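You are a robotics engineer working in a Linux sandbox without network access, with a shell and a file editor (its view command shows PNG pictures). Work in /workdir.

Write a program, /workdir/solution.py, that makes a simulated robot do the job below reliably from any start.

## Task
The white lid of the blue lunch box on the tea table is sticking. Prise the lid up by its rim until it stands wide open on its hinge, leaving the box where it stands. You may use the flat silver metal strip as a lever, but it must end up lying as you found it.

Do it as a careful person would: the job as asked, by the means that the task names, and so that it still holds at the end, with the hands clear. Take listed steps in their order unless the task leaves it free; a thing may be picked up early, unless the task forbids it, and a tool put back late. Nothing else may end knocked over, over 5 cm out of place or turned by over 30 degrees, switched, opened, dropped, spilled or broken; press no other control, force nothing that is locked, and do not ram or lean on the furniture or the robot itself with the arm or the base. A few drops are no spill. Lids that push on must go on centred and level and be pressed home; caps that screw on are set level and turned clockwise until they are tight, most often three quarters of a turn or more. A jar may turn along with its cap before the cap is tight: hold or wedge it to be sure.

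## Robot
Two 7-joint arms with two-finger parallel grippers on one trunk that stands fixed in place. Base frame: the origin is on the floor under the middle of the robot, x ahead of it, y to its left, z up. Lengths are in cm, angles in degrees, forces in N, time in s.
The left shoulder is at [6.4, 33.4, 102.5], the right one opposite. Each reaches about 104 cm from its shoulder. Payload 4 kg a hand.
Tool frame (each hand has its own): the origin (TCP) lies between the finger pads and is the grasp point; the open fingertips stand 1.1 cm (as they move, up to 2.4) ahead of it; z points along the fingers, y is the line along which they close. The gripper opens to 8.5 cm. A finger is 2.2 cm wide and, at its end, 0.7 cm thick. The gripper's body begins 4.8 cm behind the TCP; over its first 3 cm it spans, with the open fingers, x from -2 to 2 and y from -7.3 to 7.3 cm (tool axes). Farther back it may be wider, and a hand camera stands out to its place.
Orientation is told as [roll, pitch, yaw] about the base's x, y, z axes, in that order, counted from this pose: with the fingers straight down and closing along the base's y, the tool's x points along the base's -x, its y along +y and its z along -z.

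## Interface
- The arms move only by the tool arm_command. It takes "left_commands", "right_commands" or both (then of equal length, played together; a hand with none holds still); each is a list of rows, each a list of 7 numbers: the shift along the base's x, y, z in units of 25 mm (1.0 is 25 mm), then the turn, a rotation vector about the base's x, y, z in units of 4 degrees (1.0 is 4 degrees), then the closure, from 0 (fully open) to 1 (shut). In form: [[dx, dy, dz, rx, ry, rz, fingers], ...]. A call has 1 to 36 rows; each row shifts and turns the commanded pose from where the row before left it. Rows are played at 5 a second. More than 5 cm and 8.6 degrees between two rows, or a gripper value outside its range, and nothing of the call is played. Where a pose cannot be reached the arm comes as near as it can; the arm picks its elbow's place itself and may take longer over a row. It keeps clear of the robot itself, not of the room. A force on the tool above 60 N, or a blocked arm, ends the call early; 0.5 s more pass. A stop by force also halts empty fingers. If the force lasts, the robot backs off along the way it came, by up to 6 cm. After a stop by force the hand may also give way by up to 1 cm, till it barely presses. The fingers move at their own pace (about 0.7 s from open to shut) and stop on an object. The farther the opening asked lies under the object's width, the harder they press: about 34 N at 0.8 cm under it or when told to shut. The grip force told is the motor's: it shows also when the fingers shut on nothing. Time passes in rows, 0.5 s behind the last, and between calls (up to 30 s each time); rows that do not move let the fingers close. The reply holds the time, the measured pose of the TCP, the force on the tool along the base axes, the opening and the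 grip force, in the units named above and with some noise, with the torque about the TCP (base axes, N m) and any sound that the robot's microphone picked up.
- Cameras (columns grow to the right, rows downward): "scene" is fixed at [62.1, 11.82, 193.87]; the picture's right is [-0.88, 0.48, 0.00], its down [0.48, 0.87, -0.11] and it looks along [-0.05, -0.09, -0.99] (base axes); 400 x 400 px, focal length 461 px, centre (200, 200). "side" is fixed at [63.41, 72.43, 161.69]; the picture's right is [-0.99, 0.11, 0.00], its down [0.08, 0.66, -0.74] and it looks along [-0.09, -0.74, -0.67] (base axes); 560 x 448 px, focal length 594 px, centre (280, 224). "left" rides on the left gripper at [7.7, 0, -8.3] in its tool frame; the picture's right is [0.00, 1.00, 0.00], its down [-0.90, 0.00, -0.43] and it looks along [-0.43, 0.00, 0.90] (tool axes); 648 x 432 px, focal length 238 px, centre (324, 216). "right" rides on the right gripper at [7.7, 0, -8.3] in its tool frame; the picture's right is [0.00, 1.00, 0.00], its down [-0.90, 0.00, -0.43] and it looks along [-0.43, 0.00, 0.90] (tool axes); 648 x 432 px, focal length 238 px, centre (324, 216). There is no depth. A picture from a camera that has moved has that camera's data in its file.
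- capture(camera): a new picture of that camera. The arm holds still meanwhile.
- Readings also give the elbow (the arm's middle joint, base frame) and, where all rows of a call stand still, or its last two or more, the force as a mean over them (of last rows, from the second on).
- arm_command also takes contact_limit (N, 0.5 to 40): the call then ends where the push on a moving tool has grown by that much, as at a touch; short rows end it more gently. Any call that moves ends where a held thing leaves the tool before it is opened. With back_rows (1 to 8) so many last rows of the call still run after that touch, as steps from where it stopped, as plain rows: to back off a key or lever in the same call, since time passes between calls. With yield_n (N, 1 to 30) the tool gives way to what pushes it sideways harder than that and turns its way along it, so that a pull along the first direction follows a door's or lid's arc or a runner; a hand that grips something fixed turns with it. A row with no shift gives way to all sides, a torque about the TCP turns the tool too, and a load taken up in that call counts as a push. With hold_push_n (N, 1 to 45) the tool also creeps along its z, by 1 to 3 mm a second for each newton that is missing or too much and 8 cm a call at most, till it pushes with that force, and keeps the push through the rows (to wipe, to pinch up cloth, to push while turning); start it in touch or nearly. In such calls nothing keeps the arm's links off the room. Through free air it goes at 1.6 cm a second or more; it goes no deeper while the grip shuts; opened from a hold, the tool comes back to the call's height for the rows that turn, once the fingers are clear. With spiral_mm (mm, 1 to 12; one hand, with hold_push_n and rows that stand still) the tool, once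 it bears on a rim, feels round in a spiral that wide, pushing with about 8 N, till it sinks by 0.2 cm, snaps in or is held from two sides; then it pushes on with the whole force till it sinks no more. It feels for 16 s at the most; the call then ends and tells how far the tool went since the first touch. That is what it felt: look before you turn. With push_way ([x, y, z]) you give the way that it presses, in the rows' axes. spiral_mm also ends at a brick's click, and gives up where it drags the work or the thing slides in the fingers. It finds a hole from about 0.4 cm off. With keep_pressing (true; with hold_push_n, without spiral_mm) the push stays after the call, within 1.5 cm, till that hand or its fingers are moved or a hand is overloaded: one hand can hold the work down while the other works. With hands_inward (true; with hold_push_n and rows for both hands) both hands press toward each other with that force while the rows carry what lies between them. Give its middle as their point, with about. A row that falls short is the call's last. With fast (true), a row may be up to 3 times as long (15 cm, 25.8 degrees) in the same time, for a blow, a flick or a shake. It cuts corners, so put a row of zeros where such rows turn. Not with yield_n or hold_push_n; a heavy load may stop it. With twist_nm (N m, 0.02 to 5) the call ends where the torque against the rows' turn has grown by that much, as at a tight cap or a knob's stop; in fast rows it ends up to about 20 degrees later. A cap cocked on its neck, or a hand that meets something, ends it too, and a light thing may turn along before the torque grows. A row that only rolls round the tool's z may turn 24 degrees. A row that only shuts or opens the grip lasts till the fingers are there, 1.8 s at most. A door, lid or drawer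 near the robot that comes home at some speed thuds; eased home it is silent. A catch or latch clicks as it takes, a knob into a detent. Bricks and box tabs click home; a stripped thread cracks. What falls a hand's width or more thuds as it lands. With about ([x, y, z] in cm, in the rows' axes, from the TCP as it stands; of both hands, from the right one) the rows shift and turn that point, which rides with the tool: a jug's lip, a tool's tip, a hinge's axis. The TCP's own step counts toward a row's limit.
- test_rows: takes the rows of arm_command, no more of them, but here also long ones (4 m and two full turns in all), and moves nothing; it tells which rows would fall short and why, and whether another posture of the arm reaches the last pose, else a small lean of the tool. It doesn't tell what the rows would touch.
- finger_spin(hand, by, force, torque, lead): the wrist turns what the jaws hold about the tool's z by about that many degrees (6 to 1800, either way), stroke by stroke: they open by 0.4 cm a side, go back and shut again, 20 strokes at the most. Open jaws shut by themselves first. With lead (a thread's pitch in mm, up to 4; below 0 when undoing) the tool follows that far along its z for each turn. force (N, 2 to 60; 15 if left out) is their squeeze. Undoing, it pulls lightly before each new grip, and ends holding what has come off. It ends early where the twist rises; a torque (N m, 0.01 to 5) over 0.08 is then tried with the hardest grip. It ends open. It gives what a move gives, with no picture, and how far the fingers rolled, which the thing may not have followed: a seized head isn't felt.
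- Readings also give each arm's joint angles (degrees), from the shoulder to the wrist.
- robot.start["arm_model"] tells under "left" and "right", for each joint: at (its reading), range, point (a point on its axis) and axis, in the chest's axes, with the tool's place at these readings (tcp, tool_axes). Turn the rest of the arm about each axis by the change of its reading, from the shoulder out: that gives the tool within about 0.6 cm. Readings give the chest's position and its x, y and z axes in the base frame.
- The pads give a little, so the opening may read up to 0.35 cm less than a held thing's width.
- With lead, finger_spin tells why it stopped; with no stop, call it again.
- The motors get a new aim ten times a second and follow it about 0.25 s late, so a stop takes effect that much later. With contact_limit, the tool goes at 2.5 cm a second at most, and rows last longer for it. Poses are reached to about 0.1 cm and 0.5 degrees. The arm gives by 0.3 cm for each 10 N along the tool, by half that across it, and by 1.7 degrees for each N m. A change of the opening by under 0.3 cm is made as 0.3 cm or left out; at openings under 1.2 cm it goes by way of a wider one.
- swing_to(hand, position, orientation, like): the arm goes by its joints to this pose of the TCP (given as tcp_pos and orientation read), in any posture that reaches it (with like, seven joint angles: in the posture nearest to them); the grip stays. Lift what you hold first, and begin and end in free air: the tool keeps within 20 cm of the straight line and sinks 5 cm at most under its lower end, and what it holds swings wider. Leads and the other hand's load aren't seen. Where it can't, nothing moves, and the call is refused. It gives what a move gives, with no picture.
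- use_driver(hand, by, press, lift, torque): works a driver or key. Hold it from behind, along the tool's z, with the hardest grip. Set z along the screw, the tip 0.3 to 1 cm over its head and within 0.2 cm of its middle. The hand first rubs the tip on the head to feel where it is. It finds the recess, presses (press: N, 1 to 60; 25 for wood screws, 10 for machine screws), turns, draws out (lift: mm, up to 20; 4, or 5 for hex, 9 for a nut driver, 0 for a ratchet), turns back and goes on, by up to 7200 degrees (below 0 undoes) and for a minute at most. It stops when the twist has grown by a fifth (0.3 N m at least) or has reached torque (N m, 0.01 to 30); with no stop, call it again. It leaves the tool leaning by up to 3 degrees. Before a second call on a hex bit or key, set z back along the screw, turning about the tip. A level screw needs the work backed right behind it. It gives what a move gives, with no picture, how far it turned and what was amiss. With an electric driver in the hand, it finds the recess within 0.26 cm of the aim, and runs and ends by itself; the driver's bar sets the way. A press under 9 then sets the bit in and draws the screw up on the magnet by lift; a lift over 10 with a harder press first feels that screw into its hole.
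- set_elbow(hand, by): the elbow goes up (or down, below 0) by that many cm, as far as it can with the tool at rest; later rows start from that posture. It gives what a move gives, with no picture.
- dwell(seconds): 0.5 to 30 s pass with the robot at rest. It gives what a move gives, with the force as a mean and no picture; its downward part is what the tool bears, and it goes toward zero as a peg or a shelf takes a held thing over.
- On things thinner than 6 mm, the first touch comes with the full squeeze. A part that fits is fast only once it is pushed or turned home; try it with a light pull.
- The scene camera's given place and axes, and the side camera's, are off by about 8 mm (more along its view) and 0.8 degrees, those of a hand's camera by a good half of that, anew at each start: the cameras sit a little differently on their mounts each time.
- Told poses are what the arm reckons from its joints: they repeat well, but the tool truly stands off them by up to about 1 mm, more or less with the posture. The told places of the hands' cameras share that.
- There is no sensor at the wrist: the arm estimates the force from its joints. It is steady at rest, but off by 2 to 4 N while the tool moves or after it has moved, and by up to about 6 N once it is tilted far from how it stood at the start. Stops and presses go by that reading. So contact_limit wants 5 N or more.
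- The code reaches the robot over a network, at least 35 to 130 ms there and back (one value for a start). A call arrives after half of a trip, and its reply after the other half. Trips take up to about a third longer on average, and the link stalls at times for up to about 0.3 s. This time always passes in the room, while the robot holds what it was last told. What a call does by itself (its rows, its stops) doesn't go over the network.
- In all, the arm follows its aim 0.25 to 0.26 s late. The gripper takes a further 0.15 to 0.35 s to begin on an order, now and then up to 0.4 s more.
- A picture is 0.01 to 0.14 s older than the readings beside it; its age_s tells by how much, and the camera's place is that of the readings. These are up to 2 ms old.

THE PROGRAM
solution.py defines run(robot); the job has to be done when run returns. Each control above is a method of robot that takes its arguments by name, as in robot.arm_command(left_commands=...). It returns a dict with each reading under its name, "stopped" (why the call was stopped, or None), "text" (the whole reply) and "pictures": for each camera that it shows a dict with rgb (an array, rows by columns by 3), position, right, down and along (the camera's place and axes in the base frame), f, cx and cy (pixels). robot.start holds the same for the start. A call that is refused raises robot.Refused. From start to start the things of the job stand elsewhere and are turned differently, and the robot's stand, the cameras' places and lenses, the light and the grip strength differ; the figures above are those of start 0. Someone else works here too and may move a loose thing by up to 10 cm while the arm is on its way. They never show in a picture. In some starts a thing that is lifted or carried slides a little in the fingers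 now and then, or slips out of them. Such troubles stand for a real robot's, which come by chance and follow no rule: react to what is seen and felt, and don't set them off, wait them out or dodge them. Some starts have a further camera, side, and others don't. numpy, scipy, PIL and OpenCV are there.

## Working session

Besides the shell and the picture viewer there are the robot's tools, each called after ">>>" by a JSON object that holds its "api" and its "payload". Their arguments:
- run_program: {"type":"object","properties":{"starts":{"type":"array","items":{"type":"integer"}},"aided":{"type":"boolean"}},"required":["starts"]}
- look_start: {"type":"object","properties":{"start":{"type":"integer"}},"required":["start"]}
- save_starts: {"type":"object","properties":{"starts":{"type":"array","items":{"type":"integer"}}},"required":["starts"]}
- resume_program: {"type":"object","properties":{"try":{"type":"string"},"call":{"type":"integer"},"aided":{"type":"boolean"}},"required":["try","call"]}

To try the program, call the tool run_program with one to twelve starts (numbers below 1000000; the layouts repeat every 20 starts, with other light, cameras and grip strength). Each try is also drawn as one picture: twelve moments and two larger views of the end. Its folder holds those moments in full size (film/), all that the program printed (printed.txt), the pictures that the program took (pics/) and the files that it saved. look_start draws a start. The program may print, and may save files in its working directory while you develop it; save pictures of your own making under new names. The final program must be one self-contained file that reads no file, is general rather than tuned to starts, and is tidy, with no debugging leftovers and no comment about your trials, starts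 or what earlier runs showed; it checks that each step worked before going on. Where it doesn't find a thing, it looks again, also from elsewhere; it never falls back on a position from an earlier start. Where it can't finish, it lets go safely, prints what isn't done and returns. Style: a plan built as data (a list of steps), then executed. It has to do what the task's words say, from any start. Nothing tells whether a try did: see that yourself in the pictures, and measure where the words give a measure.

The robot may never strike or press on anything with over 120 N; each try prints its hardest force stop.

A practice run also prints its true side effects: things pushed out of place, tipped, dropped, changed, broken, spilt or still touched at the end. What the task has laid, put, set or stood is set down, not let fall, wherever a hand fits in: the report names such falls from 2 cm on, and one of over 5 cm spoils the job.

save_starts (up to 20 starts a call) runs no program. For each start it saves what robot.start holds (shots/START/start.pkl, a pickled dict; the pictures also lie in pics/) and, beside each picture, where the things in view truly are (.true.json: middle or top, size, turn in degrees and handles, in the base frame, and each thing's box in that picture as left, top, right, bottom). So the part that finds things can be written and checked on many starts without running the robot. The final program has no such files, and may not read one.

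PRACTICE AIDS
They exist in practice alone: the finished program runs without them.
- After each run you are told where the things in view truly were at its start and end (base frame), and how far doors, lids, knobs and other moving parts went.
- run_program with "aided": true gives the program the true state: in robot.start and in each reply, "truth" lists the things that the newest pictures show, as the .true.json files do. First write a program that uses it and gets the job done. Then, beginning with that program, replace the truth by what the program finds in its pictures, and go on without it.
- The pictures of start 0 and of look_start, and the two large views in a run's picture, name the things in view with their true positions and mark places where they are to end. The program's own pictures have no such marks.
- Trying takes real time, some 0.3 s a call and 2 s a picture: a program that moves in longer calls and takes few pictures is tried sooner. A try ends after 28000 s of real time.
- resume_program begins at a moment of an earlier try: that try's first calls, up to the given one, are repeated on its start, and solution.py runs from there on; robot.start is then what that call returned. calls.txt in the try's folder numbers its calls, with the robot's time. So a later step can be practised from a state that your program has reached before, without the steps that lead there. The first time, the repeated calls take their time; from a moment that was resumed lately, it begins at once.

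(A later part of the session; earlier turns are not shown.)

```bash
cd /workdir; wc solution.py; cat solution.py
```

```text
  551  3328 26920 solution.py
"""Prise the sticking lid of the lunch box up and swing it wide open.

The box is too light to stay down by itself, so the left hand's shut fingers and
the right hand's outer finger clamp it by its side walls. The right hand's other
finger then lies under the tab on the lid's rim, and a roll of that hand levers
the lid free. The same finger carries the tab round the hinge. The metal strip
is not needed and is left alone.

Lengths are in cm, angles in degrees, forces in N. The box's frame has its origin
on the table under the middle of the front wall, X into the box, Y left, Z up.
"""
from collections import namedtuple

import cv2
import numpy as np
from scipy.spatial.transform import Rotation

HANDS = ("left", "right")


def turn(axes, angles):
    return Rotation.from_euler(axes, angles, degrees=True).as_matrix()


def turn_between(old, new):
    """The rotation vector that takes one set of axes to another."""
    return Rotation.from_matrix(new @ old.T).as_rotvec(degrees=True)


# ---------------------------------------------------------------- the box

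HINGE_X, HINGE_Z, HALF_WIDTH = 12.5, 4.8, 9.5
# The lid is measured from its hinge: reach toward the tab, Y, and height.
LID_REACH, TAB_REACH, LID_TOP = 12.5, 14.3, 0.6
LID_THICKNESS, TAB_THICKNESS = 0.5, 0.3
OUTLINE = np.array([(0, 9.45), (LID_REACH, 9.45), (LID_REACH, 2.5), (TAB_REACH, 2.5),
                    (TAB_REACH, -2.5), (LID_REACH, -2.5), (LID_REACH, -9.45), (0, -9.45)])
# Lid angles: clear of its catch, staying up by itself, wide open, at its stop.
FREE, STANDING, WIDE_OPEN, STOP = 1.3, 60, 110, 120
MAY_SHIFT, MAY_TURN = 2.0, 10


def on_lid(angle, reach, y, height):
    """Box coordinates of points of the lid when it is open by this angle."""
    c, s = np.cos(np.radians(angle)), np.sin(np.radians(angle))
    return np.stack(np.broadcast_arrays(HINGE_X - reach * c + height * s, y,
                                        HINGE_Z + reach * s + height * c), -1)


def outline_samples(spacing=0.4):
    """Points along the lid's outline, their outward normals and the lid's thickness there."""
    points, normals = [], []
    for a, b in zip(OUTLINE, np.roll(OUTLINE, -1, 0)):
        length = np.linalg.norm(b - a)
        along = (b - a) / length
        for distance in np.linspace(spacing, length - spacing, round(length / spacing) - 1):
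            points.append(a + distance * along)
            normals.append((-along[1], along[0]))
    points = np.array(points)
    on_tab = points[:, 0] > LID_REACH + spacing / 2
    return points, np.array(normals), np.where(on_tab, TAB_THICKNESS, LID_THICKNESS)


# ---------------------------------------------------------------- seeing

# The tracker's state: the box's x, y, z and yaw; the lid's angle; what is new in each picture
# (how fat blur draws the lid, how much of its edge lies in shade, jitter of the camera's pose);
# and six mounting errors for each camera. Below are the spreads expected of them.
YAW, ANGLE, FAT, SHADE, JITTER, MOUNTS = 3, 4, 5, 6, 7, 13
CAMERAS = ("scene", "side", "left", "right")
UNSEEN_BOX = [50, 50, 20, 180, 0.05]
PER_PICTURE = [0.4, 0.4, 0.04, 0.04, 0.04, 0.05, 0.05, 0.05]
FIXED_MOUNT = [0.8, 0.8, 1.5, 0.8, 0.8, 0.8]
HAND_MOUNT = [0.4, 0.4, 0.6, 0.45, 0.45, 0.45]
# The share of the outline that has to show: where the lid was expected, and anywhere else.
SHOWN_AS_EXPECTED, SHOWN_ELSEWHERE = 0.6, 0.8

Fit = namedtuple("Fit", "shown around miss weight jacobian")


class View:
    """One picture, reduced to how pale it is, with the model of its camera."""

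    def __init__(self, camera, picture):
        self.mount = MOUNTS + 6 * CAMERAS.index(camera) + np.arange(6)
        self.position = np.array(picture["position"], float)
        self.axes = np.array([picture["right"], picture["down"], picture["along"]], float).T
        self.focal, self.centre = picture["f"], np.array([picture["cx"], picture["cy"]]) - 0.5
        rgb = cv2.GaussianBlur(np.asarray(picture["rgb"], np.float32) / 255, (0, 0), 0.6)
        self.pale = rgb.min(2) / (rgb.max(2) + 0.25)

    def pixels(self, state, points):
        """Where points of the box's frame show."""
        error = state[self.mount] + state[JITTER:MOUNTS]
        seen = (points @ turn("z", state[YAW]).T + state[:3] - self.position) @ self.axes - error[:3]
        seen = seen @ Rotation.from_rotvec(error[3:], degrees=True).as_matrix()
        return self.centre + self.focal * seen[..., :2] / np.maximum(seen[..., 2:], 1.0)

    def holds(self, pixels):
        return np.all((pixels > 3) & (pixels < np.array(self.pale.shape[::-1]) - 4), -1)

    def sample(self, pixels):
        return cv2.remap(self.pale, np.float32(pixels), None, cv2.INTER_LINEAR,
                         borderMode=cv2.BORDER_REPLICATE)

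    def edge_on(self, state):
        """Whether the lid is seen so nearly from its edge that its outline tells nothing."""
        middle, over = on_lid(state[ANGLE], LID_REACH / 2, 0, np.array([0, 1]))
        ray = (self.position - state[:3]) @ turn("z", state[YAW]) - middle
        return abs(ray @ (over - middle)) < 0.25 * np.linalg.norm(ray)


class Tracker:
    """A Gaussian estimate of the box, its lid and the cameras' errors, from the lid's outline."""

    POINTS, NORMALS, THICKNESS = outline_samples()

    def __init__(self):
        spread = UNSEEN_BOX + PER_PICTURE + 2 * FIXED_MOUNT + 2 * HAND_MOUNT
        self.state, self.cov = np.zeros(len(spread)), np.diag(np.square(spread))
        self.known, self.shut = False, True

    @property
    def frame(self):
        return self.state[:3].copy(), turn("z", self.state[YAW])

    @property
    def angle(self):
        return self.state[ANGLE]

    @property
    def doubt(self):
        return np.sqrt(np.diag(self.cov)[:3].max())

    def touched(self, angle):
        """Notes that the hands have been at the box and should have left its lid near this angle."""
        self.forget([ANGLE], angle, 5)
        self.cov, self.shut = self.widened(0.5, 2, 0), False

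    def see(self, view):
        """Takes in a picture, also one in which the box has been moved. Tells whether it showed the lid."""
        self.forget(np.arange(FAT, MOUNTS), 0, PER_PICTURE)
        fits = [(self.fit(view, self.state), SHOWN_AS_EXPECTED)] if self.known else []
        if not fits or fits[0][0].shown < 0.85:
            fits += [(self.fit(view, guess), SHOWN_ELSEWHERE) for guess in self.guesses(view)]
        fits = [fit for fit, least in fits if fit.shown >= least and not view.edge_on(fit.around)]
        if not fits:
            return False
        best = max(fits, key=lambda fit: fit.shown)
        if not self.known:
            self.state[:ANGLE], self.known = best.around[:ANGLE], True
        still = self.fuse(self.state, self.cov, best)
        moved = self.fuse(self.state, self.widened(10, 30, 60), best)
        self.state, self.cov, _ = still if still[2] < moved[2] + 20 else moved
        return True

    def forget(self, index, values, spread):
        self.state[index], self.cov[index], self.cov[:, index] = values, 0, 0
        self.cov[index, index] = np.square(spread)

    def widened(self, shift, yaw, angle):
        """The covariance if the box may have slid and turned, and a loose lid swung, by about so much."""
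        spread = np.zeros(len(self.state))
        spread[:FAT] = shift, shift, 0, yaw, 0 if self.shut else angle
        return self.cov + np.diag(spread ** 2)

    def guesses(self, view):
        """States to fit from when a picture does not show what was expected."""
        heights = [self.state[2]] if self.known else range(65, 111, 5)
        angles = [] if self.shut else range(0, STOP + 1, 6)
        swung = [np.r_[self.state[:ANGLE], angle, self.state[FAT:]] for angle in angles]
        return [self.search(view, heights)] + swung

    def search(self, view, heights):
        """The best match for a level lid in the picture, seen from above for each table height."""
        grid = np.dstack(np.meshgrid(np.arange(20, 126), np.arange(-55, 56), HINGE_Z + LID_TOP))
        # The template is drawn five times as fine as the grid: the lid, less a ring around it.
        shape = np.zeros((145, 145), np.uint8)
        cv2.fillPoly(shape, [np.int32(np.round(72 + 5 * (OUTLINE * [-1, 1] + [HINGE_X / 2, 0])))], 1)
        ring = cv2.dilate(shape, np.ones((21, 21))) - shape
        template = np.float32(shape / shape.sum() - ring / ring.sum())
        matches = []
        for z in heights:
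            pixels = view.pixels(np.r_[0, 0, z, 0, 0, self.state[FAT:]], grid)
            above = np.where(view.holds(pixels), view.sample(pixels), np.median(view.pale))
            for yaw in range(-180, 180, 6):
                kernel = cv2.warpAffine(template, cv2.getRotationMatrix2D((72, 72), -yaw, 1), (145, 145))
                kernel = cv2.resize(kernel, (29, 29), interpolation=cv2.INTER_AREA)
                _, score, _, (column, row) = cv2.minMaxLoc(cv2.filter2D(above, -1, kernel))
                x, y, _ = grid[row, column] - turn("z", yaw)[:, 0] * HINGE_X / 2
                matches.append((score, x, y, z, yaw, 0))
        return np.r_[max(matches)[1:], self.state[FAT:]]

    def fit(self, view, guess):
        """Draws the outline onto the picture's edges, looking less far to its sides each time."""
        pixels_per_cm = view.focal / np.linalg.norm(guess[:3] - view.position)
        state, cov = guess, self.widened(1, 4, 4)
        for reach in (2, 1.5, 1, 0.6, 0.3, 0, 0, 0):
            fit = self.measure(view, state, np.clip(np.round(reach * pixels_per_cm), 3, 40))
            state = self.fuse(guess, cov, fit)[0]
        return fit

    def silhouette(self, view, around):
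        """The lid's outline in the picture as a function of the state, and its outward normals."""
        def show(state, shift=0.0, depth=0.0):
            return view.pixels(state, on_lid(state[ANGLE], *(self.POINTS + shift).T, LID_TOP - depth))

        def square_to(vectors):
            return vectors[:, ::-1] * [1, -1]

        top = show(around)
        normals = square_to(show(around, 0.1 * square_to(self.NORMALS)) - top)
        normals /= np.linalg.norm(normals, axis=1, keepdims=True) + 1e-9
        normals *= np.sign(np.sum((show(around, 0.1 * self.NORMALS) - top) * normals, 1, keepdims=True))
        side_shows = np.sum((show(around, depth=self.THICKNESS) - top) * normals, 1) > 0

        def outline(state):
            depth = side_shows * self.THICKNESS * (0.8 - state[SHADE])
            return show(state, depth=depth) + state[FAT] * normals

        return outline, normals

    def measure(self, view, state, reach):
        """How many pixels out from each point of the outline the paleness drops most steeply."""
        outline, normals = self.silhouette(view, state)
        pixels = outline(state)
        offsets = np.arange(-reach - 1.5, reach + 1.51, 0.5)
        profile = view.sample(pixels[:, None] + offsets[:, None] * normals[:, None])
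        drop, offsets = profile[:, :-4] - profile[:, 4:], offsets[2:-2]
        best = 1 + np.argmax((drop * np.exp(-0.5 * (offsets / reach) ** 2))[:, 1:-1], 1)
        before, peak, after = (drop[np.arange(len(best)), best + i] for i in (-1, 0, 1))
        between = 0.25 * (after - before) / np.maximum(2 * peak - before - after, 1e-6)
        miss = offsets[best] + np.clip(between, -0.5, 0.5)
        weight = view.holds(pixels) * (peak > 0.05) / (1 + (3 * miss / reach) ** 2) ** 2
        jacobian = np.zeros((len(miss), len(state)))
        for i, nudge in enumerate(0.01 * np.eye(MOUNTS, len(state))):
            jacobian[:, i] = np.sum((outline(state + nudge) - pixels) * normals, 1) / 0.01
        jacobian[:, view.mount] = jacobian[:, JITTER:MOUNTS]
        return Fit(np.mean((weight > 0) & (np.abs(miss) < 1)), state, miss, weight, jacobian)

    @staticmethod
    def fuse(mean, cov, fit):
        """Joins a prior with measured edges. Gives the new mean, its covariance and the misfit."""
        stiffness = np.linalg.inv(cov)
        miss = fit.miss + fit.jacobian @ (fit.around - mean)
        cov = np.linalg.inv(stiffness + fit.jacobian.T @ (fit.weight[:, None] * fit.jacobian))
        step = cov @ fit.jacobian.T @ (fit.weight * miss)
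        misfit = step @ stiffness @ step + fit.weight @ (miss - fit.jacobian @ step) ** 2
        return mean + step, (cov + cov.T) / 2, misfit


# ---------------------------------------------------------------- moving

FINGERS_DOWN = np.diag([-1.0, 1.0, -1.0])
CLOSURE = {"left": 1, "right": 0}
ROW_CM, ROW_DEGREES, ROWS_PER_CALL = 2.5, 4, 36
JOINT_STIFFNESS = np.array([780] * 4 + [640] * 3)  # N m per radian
TOOL_GIVE = 0.014  # cm per N across the tool, twice that along it


class Arms:
    """Both arms. A pose is a position and axes; a route is a list of poses for each hand that moves."""

    def __init__(self, robot):
        self.robot, self.reading = robot, robot.start
        self.aim = {hand: self.pose(hand) for hand in HANDS}

    def pose(self, hand):
        return (np.array(self.reading[f"{hand}_tcp_pos"], float),
                turn("xyz", self.reading[f"{hand}_orientation"]) @ FINGERS_DOWN)

    def rows(self, route, stride, swivel):
        """The rows that take the hands from their aims along a route, leg by leg together."""
        rows = {hand: [] for hand in route}
        for leg in range(max(map(len, route.values()))):
            changes = {}
            for hand, poses in route.items():
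                old, new = self.aim[hand], poses[min(leg, len(poses) - 1)]
                changes[hand], self.aim[hand] = (new[0] - old[0], turn_between(old[1], new[1])), new
            count = int(np.ceil(max(max(np.linalg.norm(shift) / stride, np.linalg.norm(spin) / swivel, 1)
                                    for shift, spin in changes.values())))
            for hand, (shift, spin) in changes.items():
                rows[hand] += [np.r_[shift / ROW_CM, spin / ROW_DEGREES] / count] * count
        return rows

    def play(self, route, stride=3.0, swivel=7.0, wait=0, **options):
        """Plays a route after so many still rows. Tells whether it ran without a stop."""
        still = [np.zeros(6)]
        commands = {f"{hand}_commands": [[*map(float, row), CLOSURE[hand]]
                                         for row in wait * still + rows + 2 * still]
                    for hand, rows in self.rows(route, stride, swivel).items()}
        for first in range(0, max(map(len, commands.values())), ROWS_PER_CALL):
            part = {name: rows[first:first + ROWS_PER_CALL] for name, rows in commands.items()}
            self.reading = self.robot.arm_command(**part, **options)
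            if self.reading["stopped"]:
                self.aim_at_rest()
                return False
        return True

    def reach(self, route, **options):
        """Plays a route through free air, corrects its end once if need be, and tells whether it got there."""
        ends = {hand: poses[-1:] for hand, poses in route.items()}
        for way in (route, ends):
            if not self.play(way, **options):
                return False
            if all(np.linalg.norm(self.pose(hand)[0] - self.aim[hand][0]) < 0.35
                   and np.linalg.norm(turn_between(self.pose(hand)[1], self.aim[hand][1])) < 2 for hand in route):
                return True
            self.aim_at_rest()
        return False

    def aim_at_rest(self):
        self.aim = {hand: self.pose(hand) for hand in HANDS}

    def give(self, hand):
        """How far the tool gives per newton in each direction, with the arm as it stands."""
        model = self.robot.start["arm_model"][hand]
        axes, points, tcp = (np.array(model[key], float) for key in ("axis", "point", "tcp"))
        for i, change in enumerate(np.subtract(self.reading[f"{hand}_joint angles"], model["at"])):
            swing = Rotation.from_rotvec(axes[i] * change, degrees=True)
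            axes[i:], points[i:] = swing.apply(axes[i:]), swing.apply(points[i:] - points[i]) + points[i]
            tcp = swing.apply(tcp - points[i]) + points[i]
        jacobian = (np.cross(axes, tcp - points) @ np.array(self.reading["chest axes"])).T
        along = self.pose(hand)[1][:, 2]
        return jacobian / JOINT_STIFFNESS @ jacobian.T / 100 + TOOL_GIVE * (np.eye(3) + np.outer(along, along))

    def press(self, forces, deepest=3.4):
        """Aims the hands past where they stand, so far that the arms' give makes these forces."""
        offsets = {hand: self.give(hand) @ force for hand, force in forces.items()}
        share = min(1, deepest / max(1e-6, *map(np.linalg.norm, offsets.values())))
        return self.play({hand: [(self.pose(hand)[0] + share * offset, self.aim[hand][1])]
                          for hand, offset in offsets.items()}, stride=0.4)

    def relax(self):
        return self.press({hand: np.zeros(3) for hand in HANDS})


# ---------------------------------------------------------------- where the hands go, in the box's frame

def attitude(heading, tilt, spin):
    """Tool axes for fingers tilted out of the vertical toward a heading, and spun about their own line."""
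    return turn("ZYZ", [heading, -tilt, spin]) @ FINGERS_DOWN


def tool_at(position, heading, tilt, spin):
    return np.array(position, float), attitude(heading, tilt, spin)


LEFT_AXES, RIGHT_AXES = attitude(-55, 35, 180), attitude(19, 55, 180)
# Points of the fingertips in the tool's frame: those that bear on the walls, the one that
# lifts the tab, and the one about which the right hand rolls.
LEFT_TIP, RIGHT_TIP = np.array([1.1, 0.6, 2.4]), np.array([1.1, 4.26, 1.1])
LIFTING_TIP, FULCRUM = np.array([1.1, -4.26, 1.1]), np.array([1.1, 5.3, 1.1])
LIFTING_Y, FINGER_SLOPE = -1.9, 36.5


def left_at(x, y, z):
    """The left hand, so far off its place on the left wall."""
    return np.array([2.2 + x, HALF_WIDTH + y, 3.6 + z]) - LEFT_AXES @ LEFT_TIP, LEFT_AXES


def right_at(x, y, z):
    """The right hand, so far off its place on the right wall and under the tab."""
    return np.array([2.2 + x, -HALF_WIDTH + y, 3.85 + z]) - RIGHT_AXES @ RIGHT_TIP, RIGHT_AXES


def under_tab(angle, overlap):
    """The right hand, with its lifting finger so far in under the tab of a lid open by this angle."""
    slope = np.radians(max(angle, FINGER_SLOPE))
    edge = on_lid(angle, TAB_REACH, LIFTING_Y, LID_TOP - TAB_THICKNESS)
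    return edge + overlap * np.array([np.cos(slope), 0, -np.sin(slope)]) - RIGHT_AXES @ LIFTING_TIP, RIGHT_AXES


def in_base(frame, route):
    origin, axes = frame
    return {hand: [(origin + axes @ position, axes @ tool) for position, tool in poses]
            for hand, poses in route.items()}


# Seeing the box before and after the wrists turn over sets the cameras' errors apart from its place.
IN_FRONT = {"left": [tool_at((-18, 20, 28), -35, 45, 60)],
            "right": [tool_at((-18, -14, 28), 25, 45, -50)]}
ABOVE = {"left": [tool_at((-10, 20, 25), -45, 40, 150), left_at(0, 2, 12)],
         "right": [tool_at((-13, -12, 25), 22, 48, -150), right_at(-5, -1, 12)]}
NEAR = {"left": [left_at(0, 1.8, 4)], "right": [right_at(-4, -1, 4)]}
BESIDE = {"left": [left_at(0, 1.5, 0)], "right": [right_at(-4, -0.8, 0)]}
SEATED = {"left": [left_at(0, 0.8, 0), left_at(0, 0, 0)], "right": [right_at(0, -0.8, 0), right_at(0, 0, 0)]}
UNSEATED = {"left": [left_at(0, 2, 0)], "right": [right_at(-0.7, -0.7, 0)]}
LEFT_AWAY = {"left": [left_at(0, 4, 4), left_at(-6, 8, 12)]}
OVERHEAD = {"right": [(np.array([-2, -5, 32]), RIGHT_AXES)]}
PARKED = {"left": [left_at(-14, 8, 18)], "right": [(np.array([-20, -8, 28]), RIGHT_AXES)]}
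# Places to look from while the box has not been found; these are in the base's frame.
LOOKOUTS = [{"left": [tool_at((38, 24, 124), -15, 55, 40)], "right": [tool_at((38, -24, 124), 15, 55, -40)]},
            {"left": [tool_at((44, 16, 126), 5, 65, 25)], "right": [tool_at((44, -16, 126), -5, 65, -25)]}]


# ---------------------------------------------------------------- the job

CLAMP_STAGES = (8, 18, 26)
CLAMP_WAYS = {"left": np.array([0, -1, -0.45]), "right": np.array([0, 1, 0])}
# How to lever, each time the lid has not let go yet: the roll, and what to add to the call.
EFFORTS = [(10, {}),
           (11, {"wait": 10, "hands_inward": True, "hold_push_n": 35}),
           (11, {"wait": 10, "hands_inward": True, "hold_push_n": 43})]
GENTLY = {"stride": 0.7, "contact_limit": 12}
ATTEMPTS = 6


class Job:
    """The actions that the plan is made of. Each tells whether it worked."""

    def __init__(self, robot):
        self.robot, self.arms, self.tracker = robot, Arms(robot), Tracker()
        self.efforts = iter(EFFORTS)
        self.stood = None

    def look(self, cameras=("scene", "left", "right")):
        views = [View(camera, self.robot.capture(camera=camera)["pictures"][camera]) for camera in cameras]
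        return sum(self.tracker.see(view) for view in views) > 0

    def go(self, route, **options):
        return self.arms.reach(in_base(self.tracker.frame, route), **options)

    def moved_from(self, frame):
        """How far the box has slid and turned since it had this frame."""
        origin, axes = self.tracker.frame
        return np.linalg.norm(origin - frame[0]), np.linalg.norm(turn_between(frame[1], axes))

    def find(self):
        pictures = self.robot.start["pictures"]
        return (self.tracker.known
                or any(self.tracker.see(View(name, pictures[name])) for name in CAMERAS if name in pictures)
                or any(self.arms.reach(lookout) and self.look() for lookout in LOOKOUTS))

    def survey(self, route):
        """Measures the box from places that are well clear of it."""
        return self.go(route) and self.look()

    def approach(self, route, tolerance):
        """Comes closer, and checks that the box is surely where the hands took it to be."""
        frame = self.tracker.frame
        if not (self.tracker.doubt < 0.25 and self.go(route, **GENTLY) and self.look(HANDS)):
            return False
        shift, yaw = self.moved_from(frame)
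        return shift < tolerance and np.radians(yaw) * HALF_WIDTH < tolerance

    def prise(self):
        """Clamps the box, levers the tab up, lets go, and checks that the lid stays ajar."""
        roll, options = next(self.efforts, EFFORTS[-1])
        self.stood = self.stood or self.tracker.frame
        axes = self.tracker.frame[1]
        if all(self.arms.press({hand: force * axes @ CLAMP_WAYS[hand] for hand in HANDS})
               for force in CLAMP_STAGES):
            position, tool = level = self.arms.aim["right"]
            rolled = axes @ turn("x", roll) @ axes.T @ tool
            lever = [(position + (tool - rolled) @ FULCRUM, rolled), level]
            self.arms.play({"left": [self.arms.aim["left"]], "right": lever}, swivel=1.01, **options)
        self.tracker.touched(2 * FREE)
        return (self.arms.relax() and self.go(UNSEATED, stride=0.5, swivel=2)
                and self.look(("right", "left")) and self.tracker.angle > FREE)

    def carry(self, first, last, overlap):
        """Takes the lifting finger round the hinge."""
        angles = np.linspace(first, last, 2 + int(abs(last - first) / 4))
        done = self.go({"right": [under_tab(angle, overlap) for angle in angles]}, stride=1.1, swivel=3)
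        self.tracker.touched(last)
        return done

    def lift(self, angle):
        return (self.carry(0, angle, overlap=1.4) and self.look(("right", "left"))
                and abs(self.tracker.angle - angle) < 5)

    def swing(self, angle):
        """Carries the tab on; a lid that stands by itself is met from a little before it."""
        lead = 12 if self.tracker.angle > STANDING else 0
        return self.carry(min(self.tracker.angle, angle) - lead, angle, overlap=1.15)

    def inspect(self, route):
        return self.go(route) and self.look(("right", "scene")) and self.tracker.angle > WIDE_OPEN

    def let_go(self):
        """Takes the load off, lowers a lid that would fall, draws both hands clear and looks again."""
        if not self.tracker.known:
            return
        self.arms.relax()
        origin, axes = self.tracker.frame
        here = (self.arms.pose("right")[0] - origin) @ axes
        off, angle = min((np.linalg.norm(under_tab(a, 1.15)[0] - here), a) for a in range(STOP + 1))
        if not self.tracker.shut and off < 1.5 and 5 < angle < 85:
            self.carry(angle, 0, overlap=1.15)
        route = {}
        for hand, clear in (("left", (0, 2, 0)), ("right", (-4, -0.7, 0))):
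            position, tool = self.arms.pose(hand)
            rise = np.clip(origin[2] + 22 - position[2], 0, 14)
            route[hand] = [(position + axes @ clear, tool), (position + axes @ clear + [0, 0, rise], tool)]
        self.arms.reach(route, stride=1.5)
        self.look()


# A step is left out once the lid is known to be open by its last figure.
Step = namedtuple("Step", "aim action arguments needed_below")
ALWAYS = np.inf
PLAN = [
    Step("find the lunch box", Job.find, (), ALWAYS),
    Step("measure the box from the front", Job.survey, (IN_FRONT,), STANDING),
    Step("measure the box from above", Job.survey, (ABOVE,), STANDING),
    Step("come near the box", Job.approach, (NEAR, 1.0), STANDING),
    Step("come down beside the box", Job.approach, (BESIDE, 0.6), STANDING),
    Step("set the fingers on the walls and under the tab", Job.approach, (SEATED, 0.5), FREE),
    Step("prise the lid free", Job.prise, (), FREE),
    Step("take the left hand away", Job.go, (LEFT_AWAY,), STANDING),
    Step("lift the lid", Job.lift, (28,), STANDING),
    Step("swing the lid over", Job.swing, (STOP - 2,), WIDE_OPEN),
    Step("see the lid stand wide open", Job.inspect, (OVERHEAD,), ALWAYS),
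    Step("take the hands clear", Job.go, (PARKED,), ALWAYS),
]


def attempt(job, action, *arguments):
    try:
        return action(job, *arguments)
    except job.robot.Refused as refusal:
        print(f"A call was refused: {refusal}")
        job.arms.aim_at_rest()
        return False


def first_failure(job):
    """Works through the plan. Gives the step that failed, or None."""
    for step in PLAN:
        if job.tracker.angle < step.needed_below and not attempt(job, step.action, *step.arguments):
            return step
    return None


def run(robot):
    job = Job(robot)
    for _ in range(ATTEMPTS):
        failed = first_failure(job)
        if failed is None:
            break
        print(f"Could not {failed.aim}; letting go.")
        attempt(job, Job.let_go)
    else:
        print(f"Not done: could not {failed.aim}, nor go on from there.")
        return
    shift, yaw = job.moved_from(job.stood or job.tracker.frame)
    print(f"The lid stands at {job.tracker.angle:.0f} degrees; "
          f"the box moved {shift:.1f} cm and turned {yaw:.0f} degrees.")
    if shift > MAY_SHIFT or yaw > MAY_TURN:
        print("Not done as asked: the box did not stay where it stood.")
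```

>>> {"api": "run_program", "payload": {"starts": [100,101,102]}}

```text
start 100: the program ran to its end; ended at 53 s after 34 calls; force stops 0; side effects: none; picture: runs/027_start100/film.png
truly, at the start (base frame, cm): lunch box lid middle [68.8, 6.0, 93.2], turned to -0.0 degrees (shut 0.0, open 120.0); short track offcut middle [84.9, 15.3, 88.6], turned 84.0 degrees; microwave door middle [62.6, -36.4, 102.1], turned to 0.0 degrees (shut 0.0, open 100.0); kettle switch middle [61.1, 46.3, 91.8], turned to 0.0 degrees (shut 0.0, open 14.0); kettle lid middle [70.9, 51.5, 109.5], turned to -0.0 degrees (shut 0.0, open 82.0); lunch box middle [69.0, 6.0, 90.4], turned -90.0 degrees
truly, at the end (base frame, cm): lunch box lid middle [78.8, 6.2, 98.4], turned to 120.0 degrees (shut 0.0, open 120.0); short track offcut middle [84.9, 15.3, 88.6], turned 84.0 degrees; kettle switch middle [61.1, 46.3, 91.8], turned to 0.0 degrees (shut 0.0, open 14.0); kettle lid middle [70.9, 51.5, 109.5], turned to -0.0 degrees (shut 0.0, open 82.0); lunch box middle [68.9, 6.0, 90.4], turned -89.0 degrees; kettle middle [70.8, 48.7, 99.4], turned -90.0 degrees; kettle base middle [70.8, 51.8, 89.1], turned -90.0 degrees; microwave door middle [62.6, -36.4, 102.1], turned to 0.0 degrees (shut 0.0, open 100.0)
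truly, parts that move: lunch box lid turns from 0 (shut) to 120 (open) degrees: -0 at the start, -0 to 120 on the way, 120 at the end; microwave door turns from 0 (shut) to 100 (open) degrees: 0 at the start, 0 to 0 on the way, 0 at the end; kettle switch turns from 0 (shut) to 14 (open) degrees: 0 at the start, 0 to 0 on the way, 0 at the end; kettle lid turns from 0 (shut) to 82 (open) degrees: -0 at the start, -0 to -0 on the way, -0 at the end; microwave turntable turns from 0 (shut) to 90 (open) degrees: 0 at the start, 0 to 0 on the way, 0 at the end
The lid stands at 122 degrees; the box moved 0.4 cm and turned 1 degrees.

start 101: the program ran to its end; ended at 51 s after 34 calls; force stops 0; side effects: none; picture: runs/027_start101/film.png
truly, at the start (base frame, cm): lunch box lid middle [78.8, 1.0, 93.2], turned to -0.0 degrees (shut 0.0, open 120.0); short track offcut middle [68.8, 22.9, 88.6], turned 62.0 degrees; kettle switch middle [71.1, 41.3, 91.8], turned to 0.0 degrees (shut 0.0, open 14.0)
truly, at the end (base frame, cm): lunch box lid middle [89.2, 1.5, 98.4], turned to 120.0 degrees (shut 0.0, open 120.0); short track offcut middle [68.8, 22.9, 88.6], turned 62.0 degrees; kettle switch middle [71.1, 41.3, 91.8], turned to 0.0 degrees (shut 0.0, open 14.0); kettle lid middle [80.9, 46.5, 109.5], turned to -0.0 degrees (shut 0.0, open 82.0); kettle middle [80.8, 43.7, 99.4], turned -90.0 degrees; lunch box middle [79.3, 1.3, 90.4], turned -89.0 degrees; kettle base middle [80.8, 46.8, 89.1], turned -90.0 degrees; microwave door middle [72.6, -41.4, 102.1], turned to 0.0 degrees (shut 0.0, open 100.0)
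truly, parts that move: lunch box lid turns from 0 (shut) to 120 (open) degrees: -0 at the start, -0 to 120 on the way, 120 at the end; kettle switch turns from 0 (shut) to 14 (open) degrees: 0 at the start, 0 to 0 on the way, 0 at the end; kettle lid turns from 0 (shut) to 82 (open) degrees: -0 at the start, -0 to -0 on the way, -0 at the end; microwave door turns from 0 (shut) to 100 (open) degrees: 0 at the start, 0 to 0 on the way, 0 at the end; microwave turntable turns from 0 (shut) to 90 (open) degrees: 0 at the start, 0 to 0 on the way, 0 at the end
The lid stands at 126 degrees; the box moved 0.1 cm and turned 2 degrees.

start 102: the program ran to its end; ended at 51 s after 34 calls; force stops 0; side effects: none; picture: runs/027_start102/film.png
truly, at the start (base frame, cm): lunch box lid middle [73.8, 1.0, 93.2], turned to -0.0 degrees (shut 0.0, open 120.0); short track offcut middle [94.7, 32.0, 88.6], turned 104.0 degrees
truly, at the end (base frame, cm): lunch box lid middle [83.8, 1.1, 98.4], turned to 120.0 degrees (shut 0.0, open 120.0); short track offcut middle [94.7, 32.0, 88.6], turned 104.0 degrees; kettle switch middle [66.1, 41.3, 91.8], turned to 0.0 degrees (shut 0.0, open 14.0); kettle lid middle [75.9, 46.5, 109.5], turned to -0.0 degrees (shut 0.0, open 82.0); kettle middle [75.8, 43.7, 99.4], turned -90.0 degrees; lunch box middle [73.8, 1.1, 90.4], turned -90.0 degrees; kettle base middle [75.8, 46.8, 89.1], turned -90.0 degrees; microwave door middle [67.6, -41.4, 102.1], turned to 0.0 degrees (shut 0.0, open 100.0)
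truly, parts that move: lunch box lid turns from 0 (shut) to 120 (open) degrees: -0 at the start, -0 to 120 on the way, 120 at the end; kettle switch turns from 0 (shut) to 14 (open) degrees: 0 at the start, 0 to 0 on the way, 0 at the end; microwave door turns from 0 (shut) to 100 (open) degrees: 0 at the start, 0 to 0 on the way, 0 at the end; kettle lid turns from 0 (shut) to 82 (open) degrees: -0 at the start, -0 to -0 on the way, -0 at the end; microwave turntable turns from 0 (shut) to 90 (open) degrees: 0 at the start, 0 to 0 on the way, 0 at the end
The lid stands at 122 degrees; the box moved 0.3 cm and turned 0 degrees.
```

View /workdir/runs/027_start100/film.png

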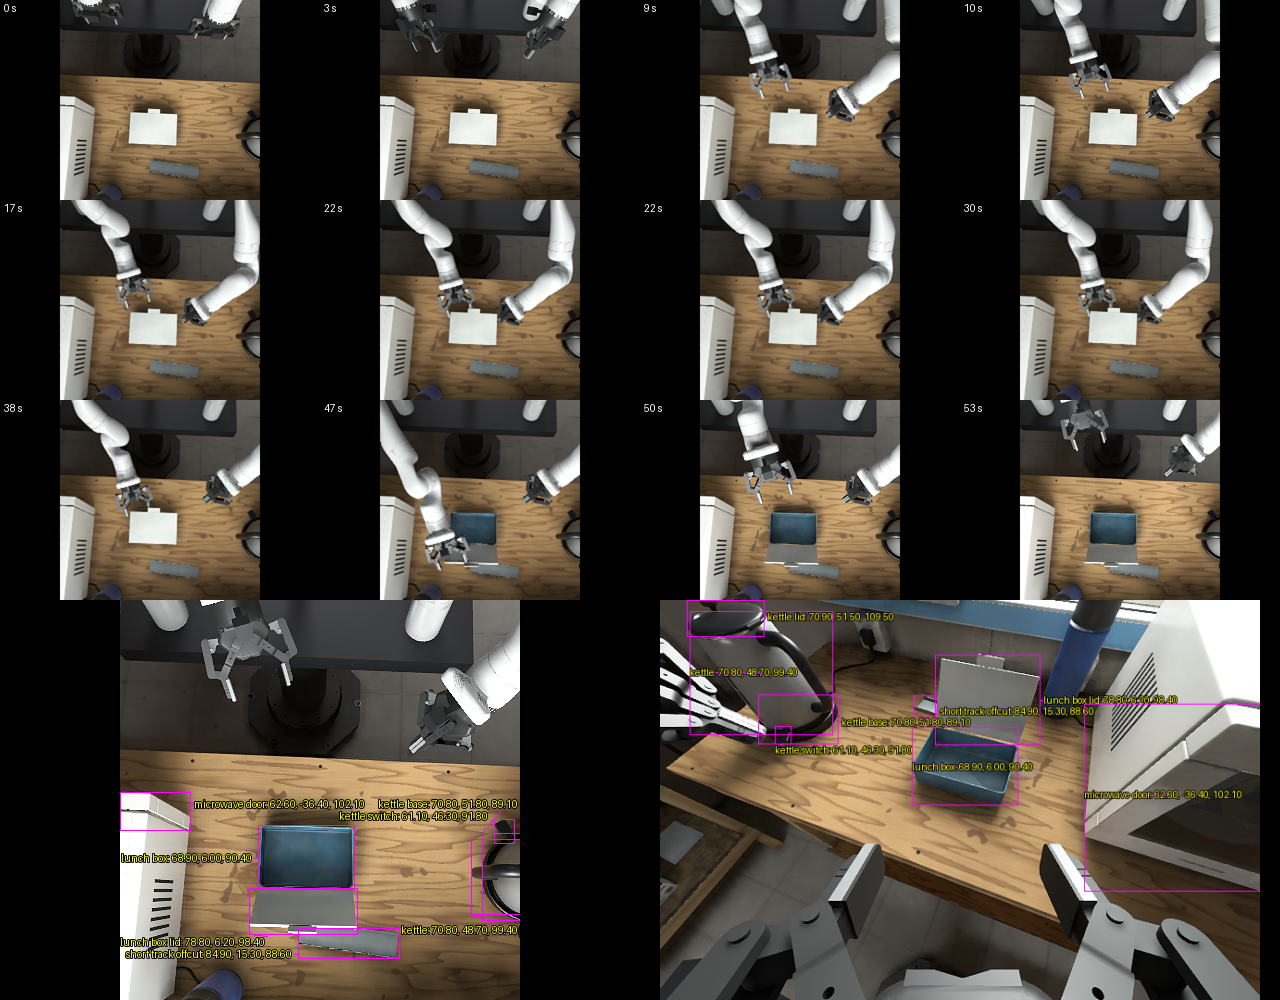

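```bash
cd /workdir; cat runs/027_start100/calls.txt | cut -c1-200; ls runs/027_start100 runs/027_start100/pics; cat dev/gm.py
```

```text
1 3.2 s arm_command
2 3.2 s capture
3 3.3 s capture
4 3.4 s capture
5 9.4 s arm_command
6 9.5 s capture
7 9.6 s capture
8 9.7 s capture
9 14.2 s arm_command
10 14.3 s capture
11 14.4 s capture
12 17.0 s arm_command
13 17.1 s capture
14 17.2 s capture
15 20.3 s arm_command
16 20.4 s capture
17 20.5 s capture
18 22.1 s arm_command
19 23.9 s arm_command
20 25.5 s arm_command
21 30.5 s arm_command
22 33.0 s arm_command
23 35.2 s arm_command
24 35.3 s capture
25 35.4 s capture
26 37.8 s arm_command
27 40.6 s arm_command
28 40.7 s capture
29 40.8 s capture
30 47.1 s arm_command
31 49.8 s arm_command
32 49.9 s capture
33 50.0 s capture
34 52.8 s arm_command
runs/027_start100:
calls.txt
film
film.png
pics
printed.txt
solution.py

runs/027_start100/pics:
000_left.json
000_left.png
000_right.json
000_right.png
000_scene.json
000_scene.png
000_side.json
000_side.png
002_scene.json
002_scene.png
003_left.json
003_left.png
004_right.json
004_right.png
007_scene.json
007_scene.png
008_left.json
008_left.png
009_right.json
009_right.png
011_left.json
011_left.png
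012_right.json
012_right.png
015_left.json
015_left.png
016_right.json
016_right.png
018_left.json
018_left.png
019_right.json
019_right.png
028_right.json
028_right.png
029_left.json
029_left.png
033_right.json
033_right.png
034_left.json
034_left.png
038_right.json
038_right.png
039_scene.json
039_scene.png
import sys,glob
from PIL import Image
import numpy as np
d=sorted(glob.glob('/workdir/runs/*'))[-1] if not sys.argv[1].startswith('runs/') else sys.argv.pop(1)
fs=sys.argv[1:]
c=min(3,len(fs))
im=Image.new('RGB',(648*c,448*((len(fs)+c-1)//c)))
for i,f in enumerate(fs):
    a=np.asarray(Image.open(f'{d}/pics/{f}.png').convert('RGB'))/255.
    im.paste(Image.fromarray((a**0.65*255).astype('uint8')),((i%c)*648,(i//c)*448))
im.save('/workdir/dev/a.png')
```

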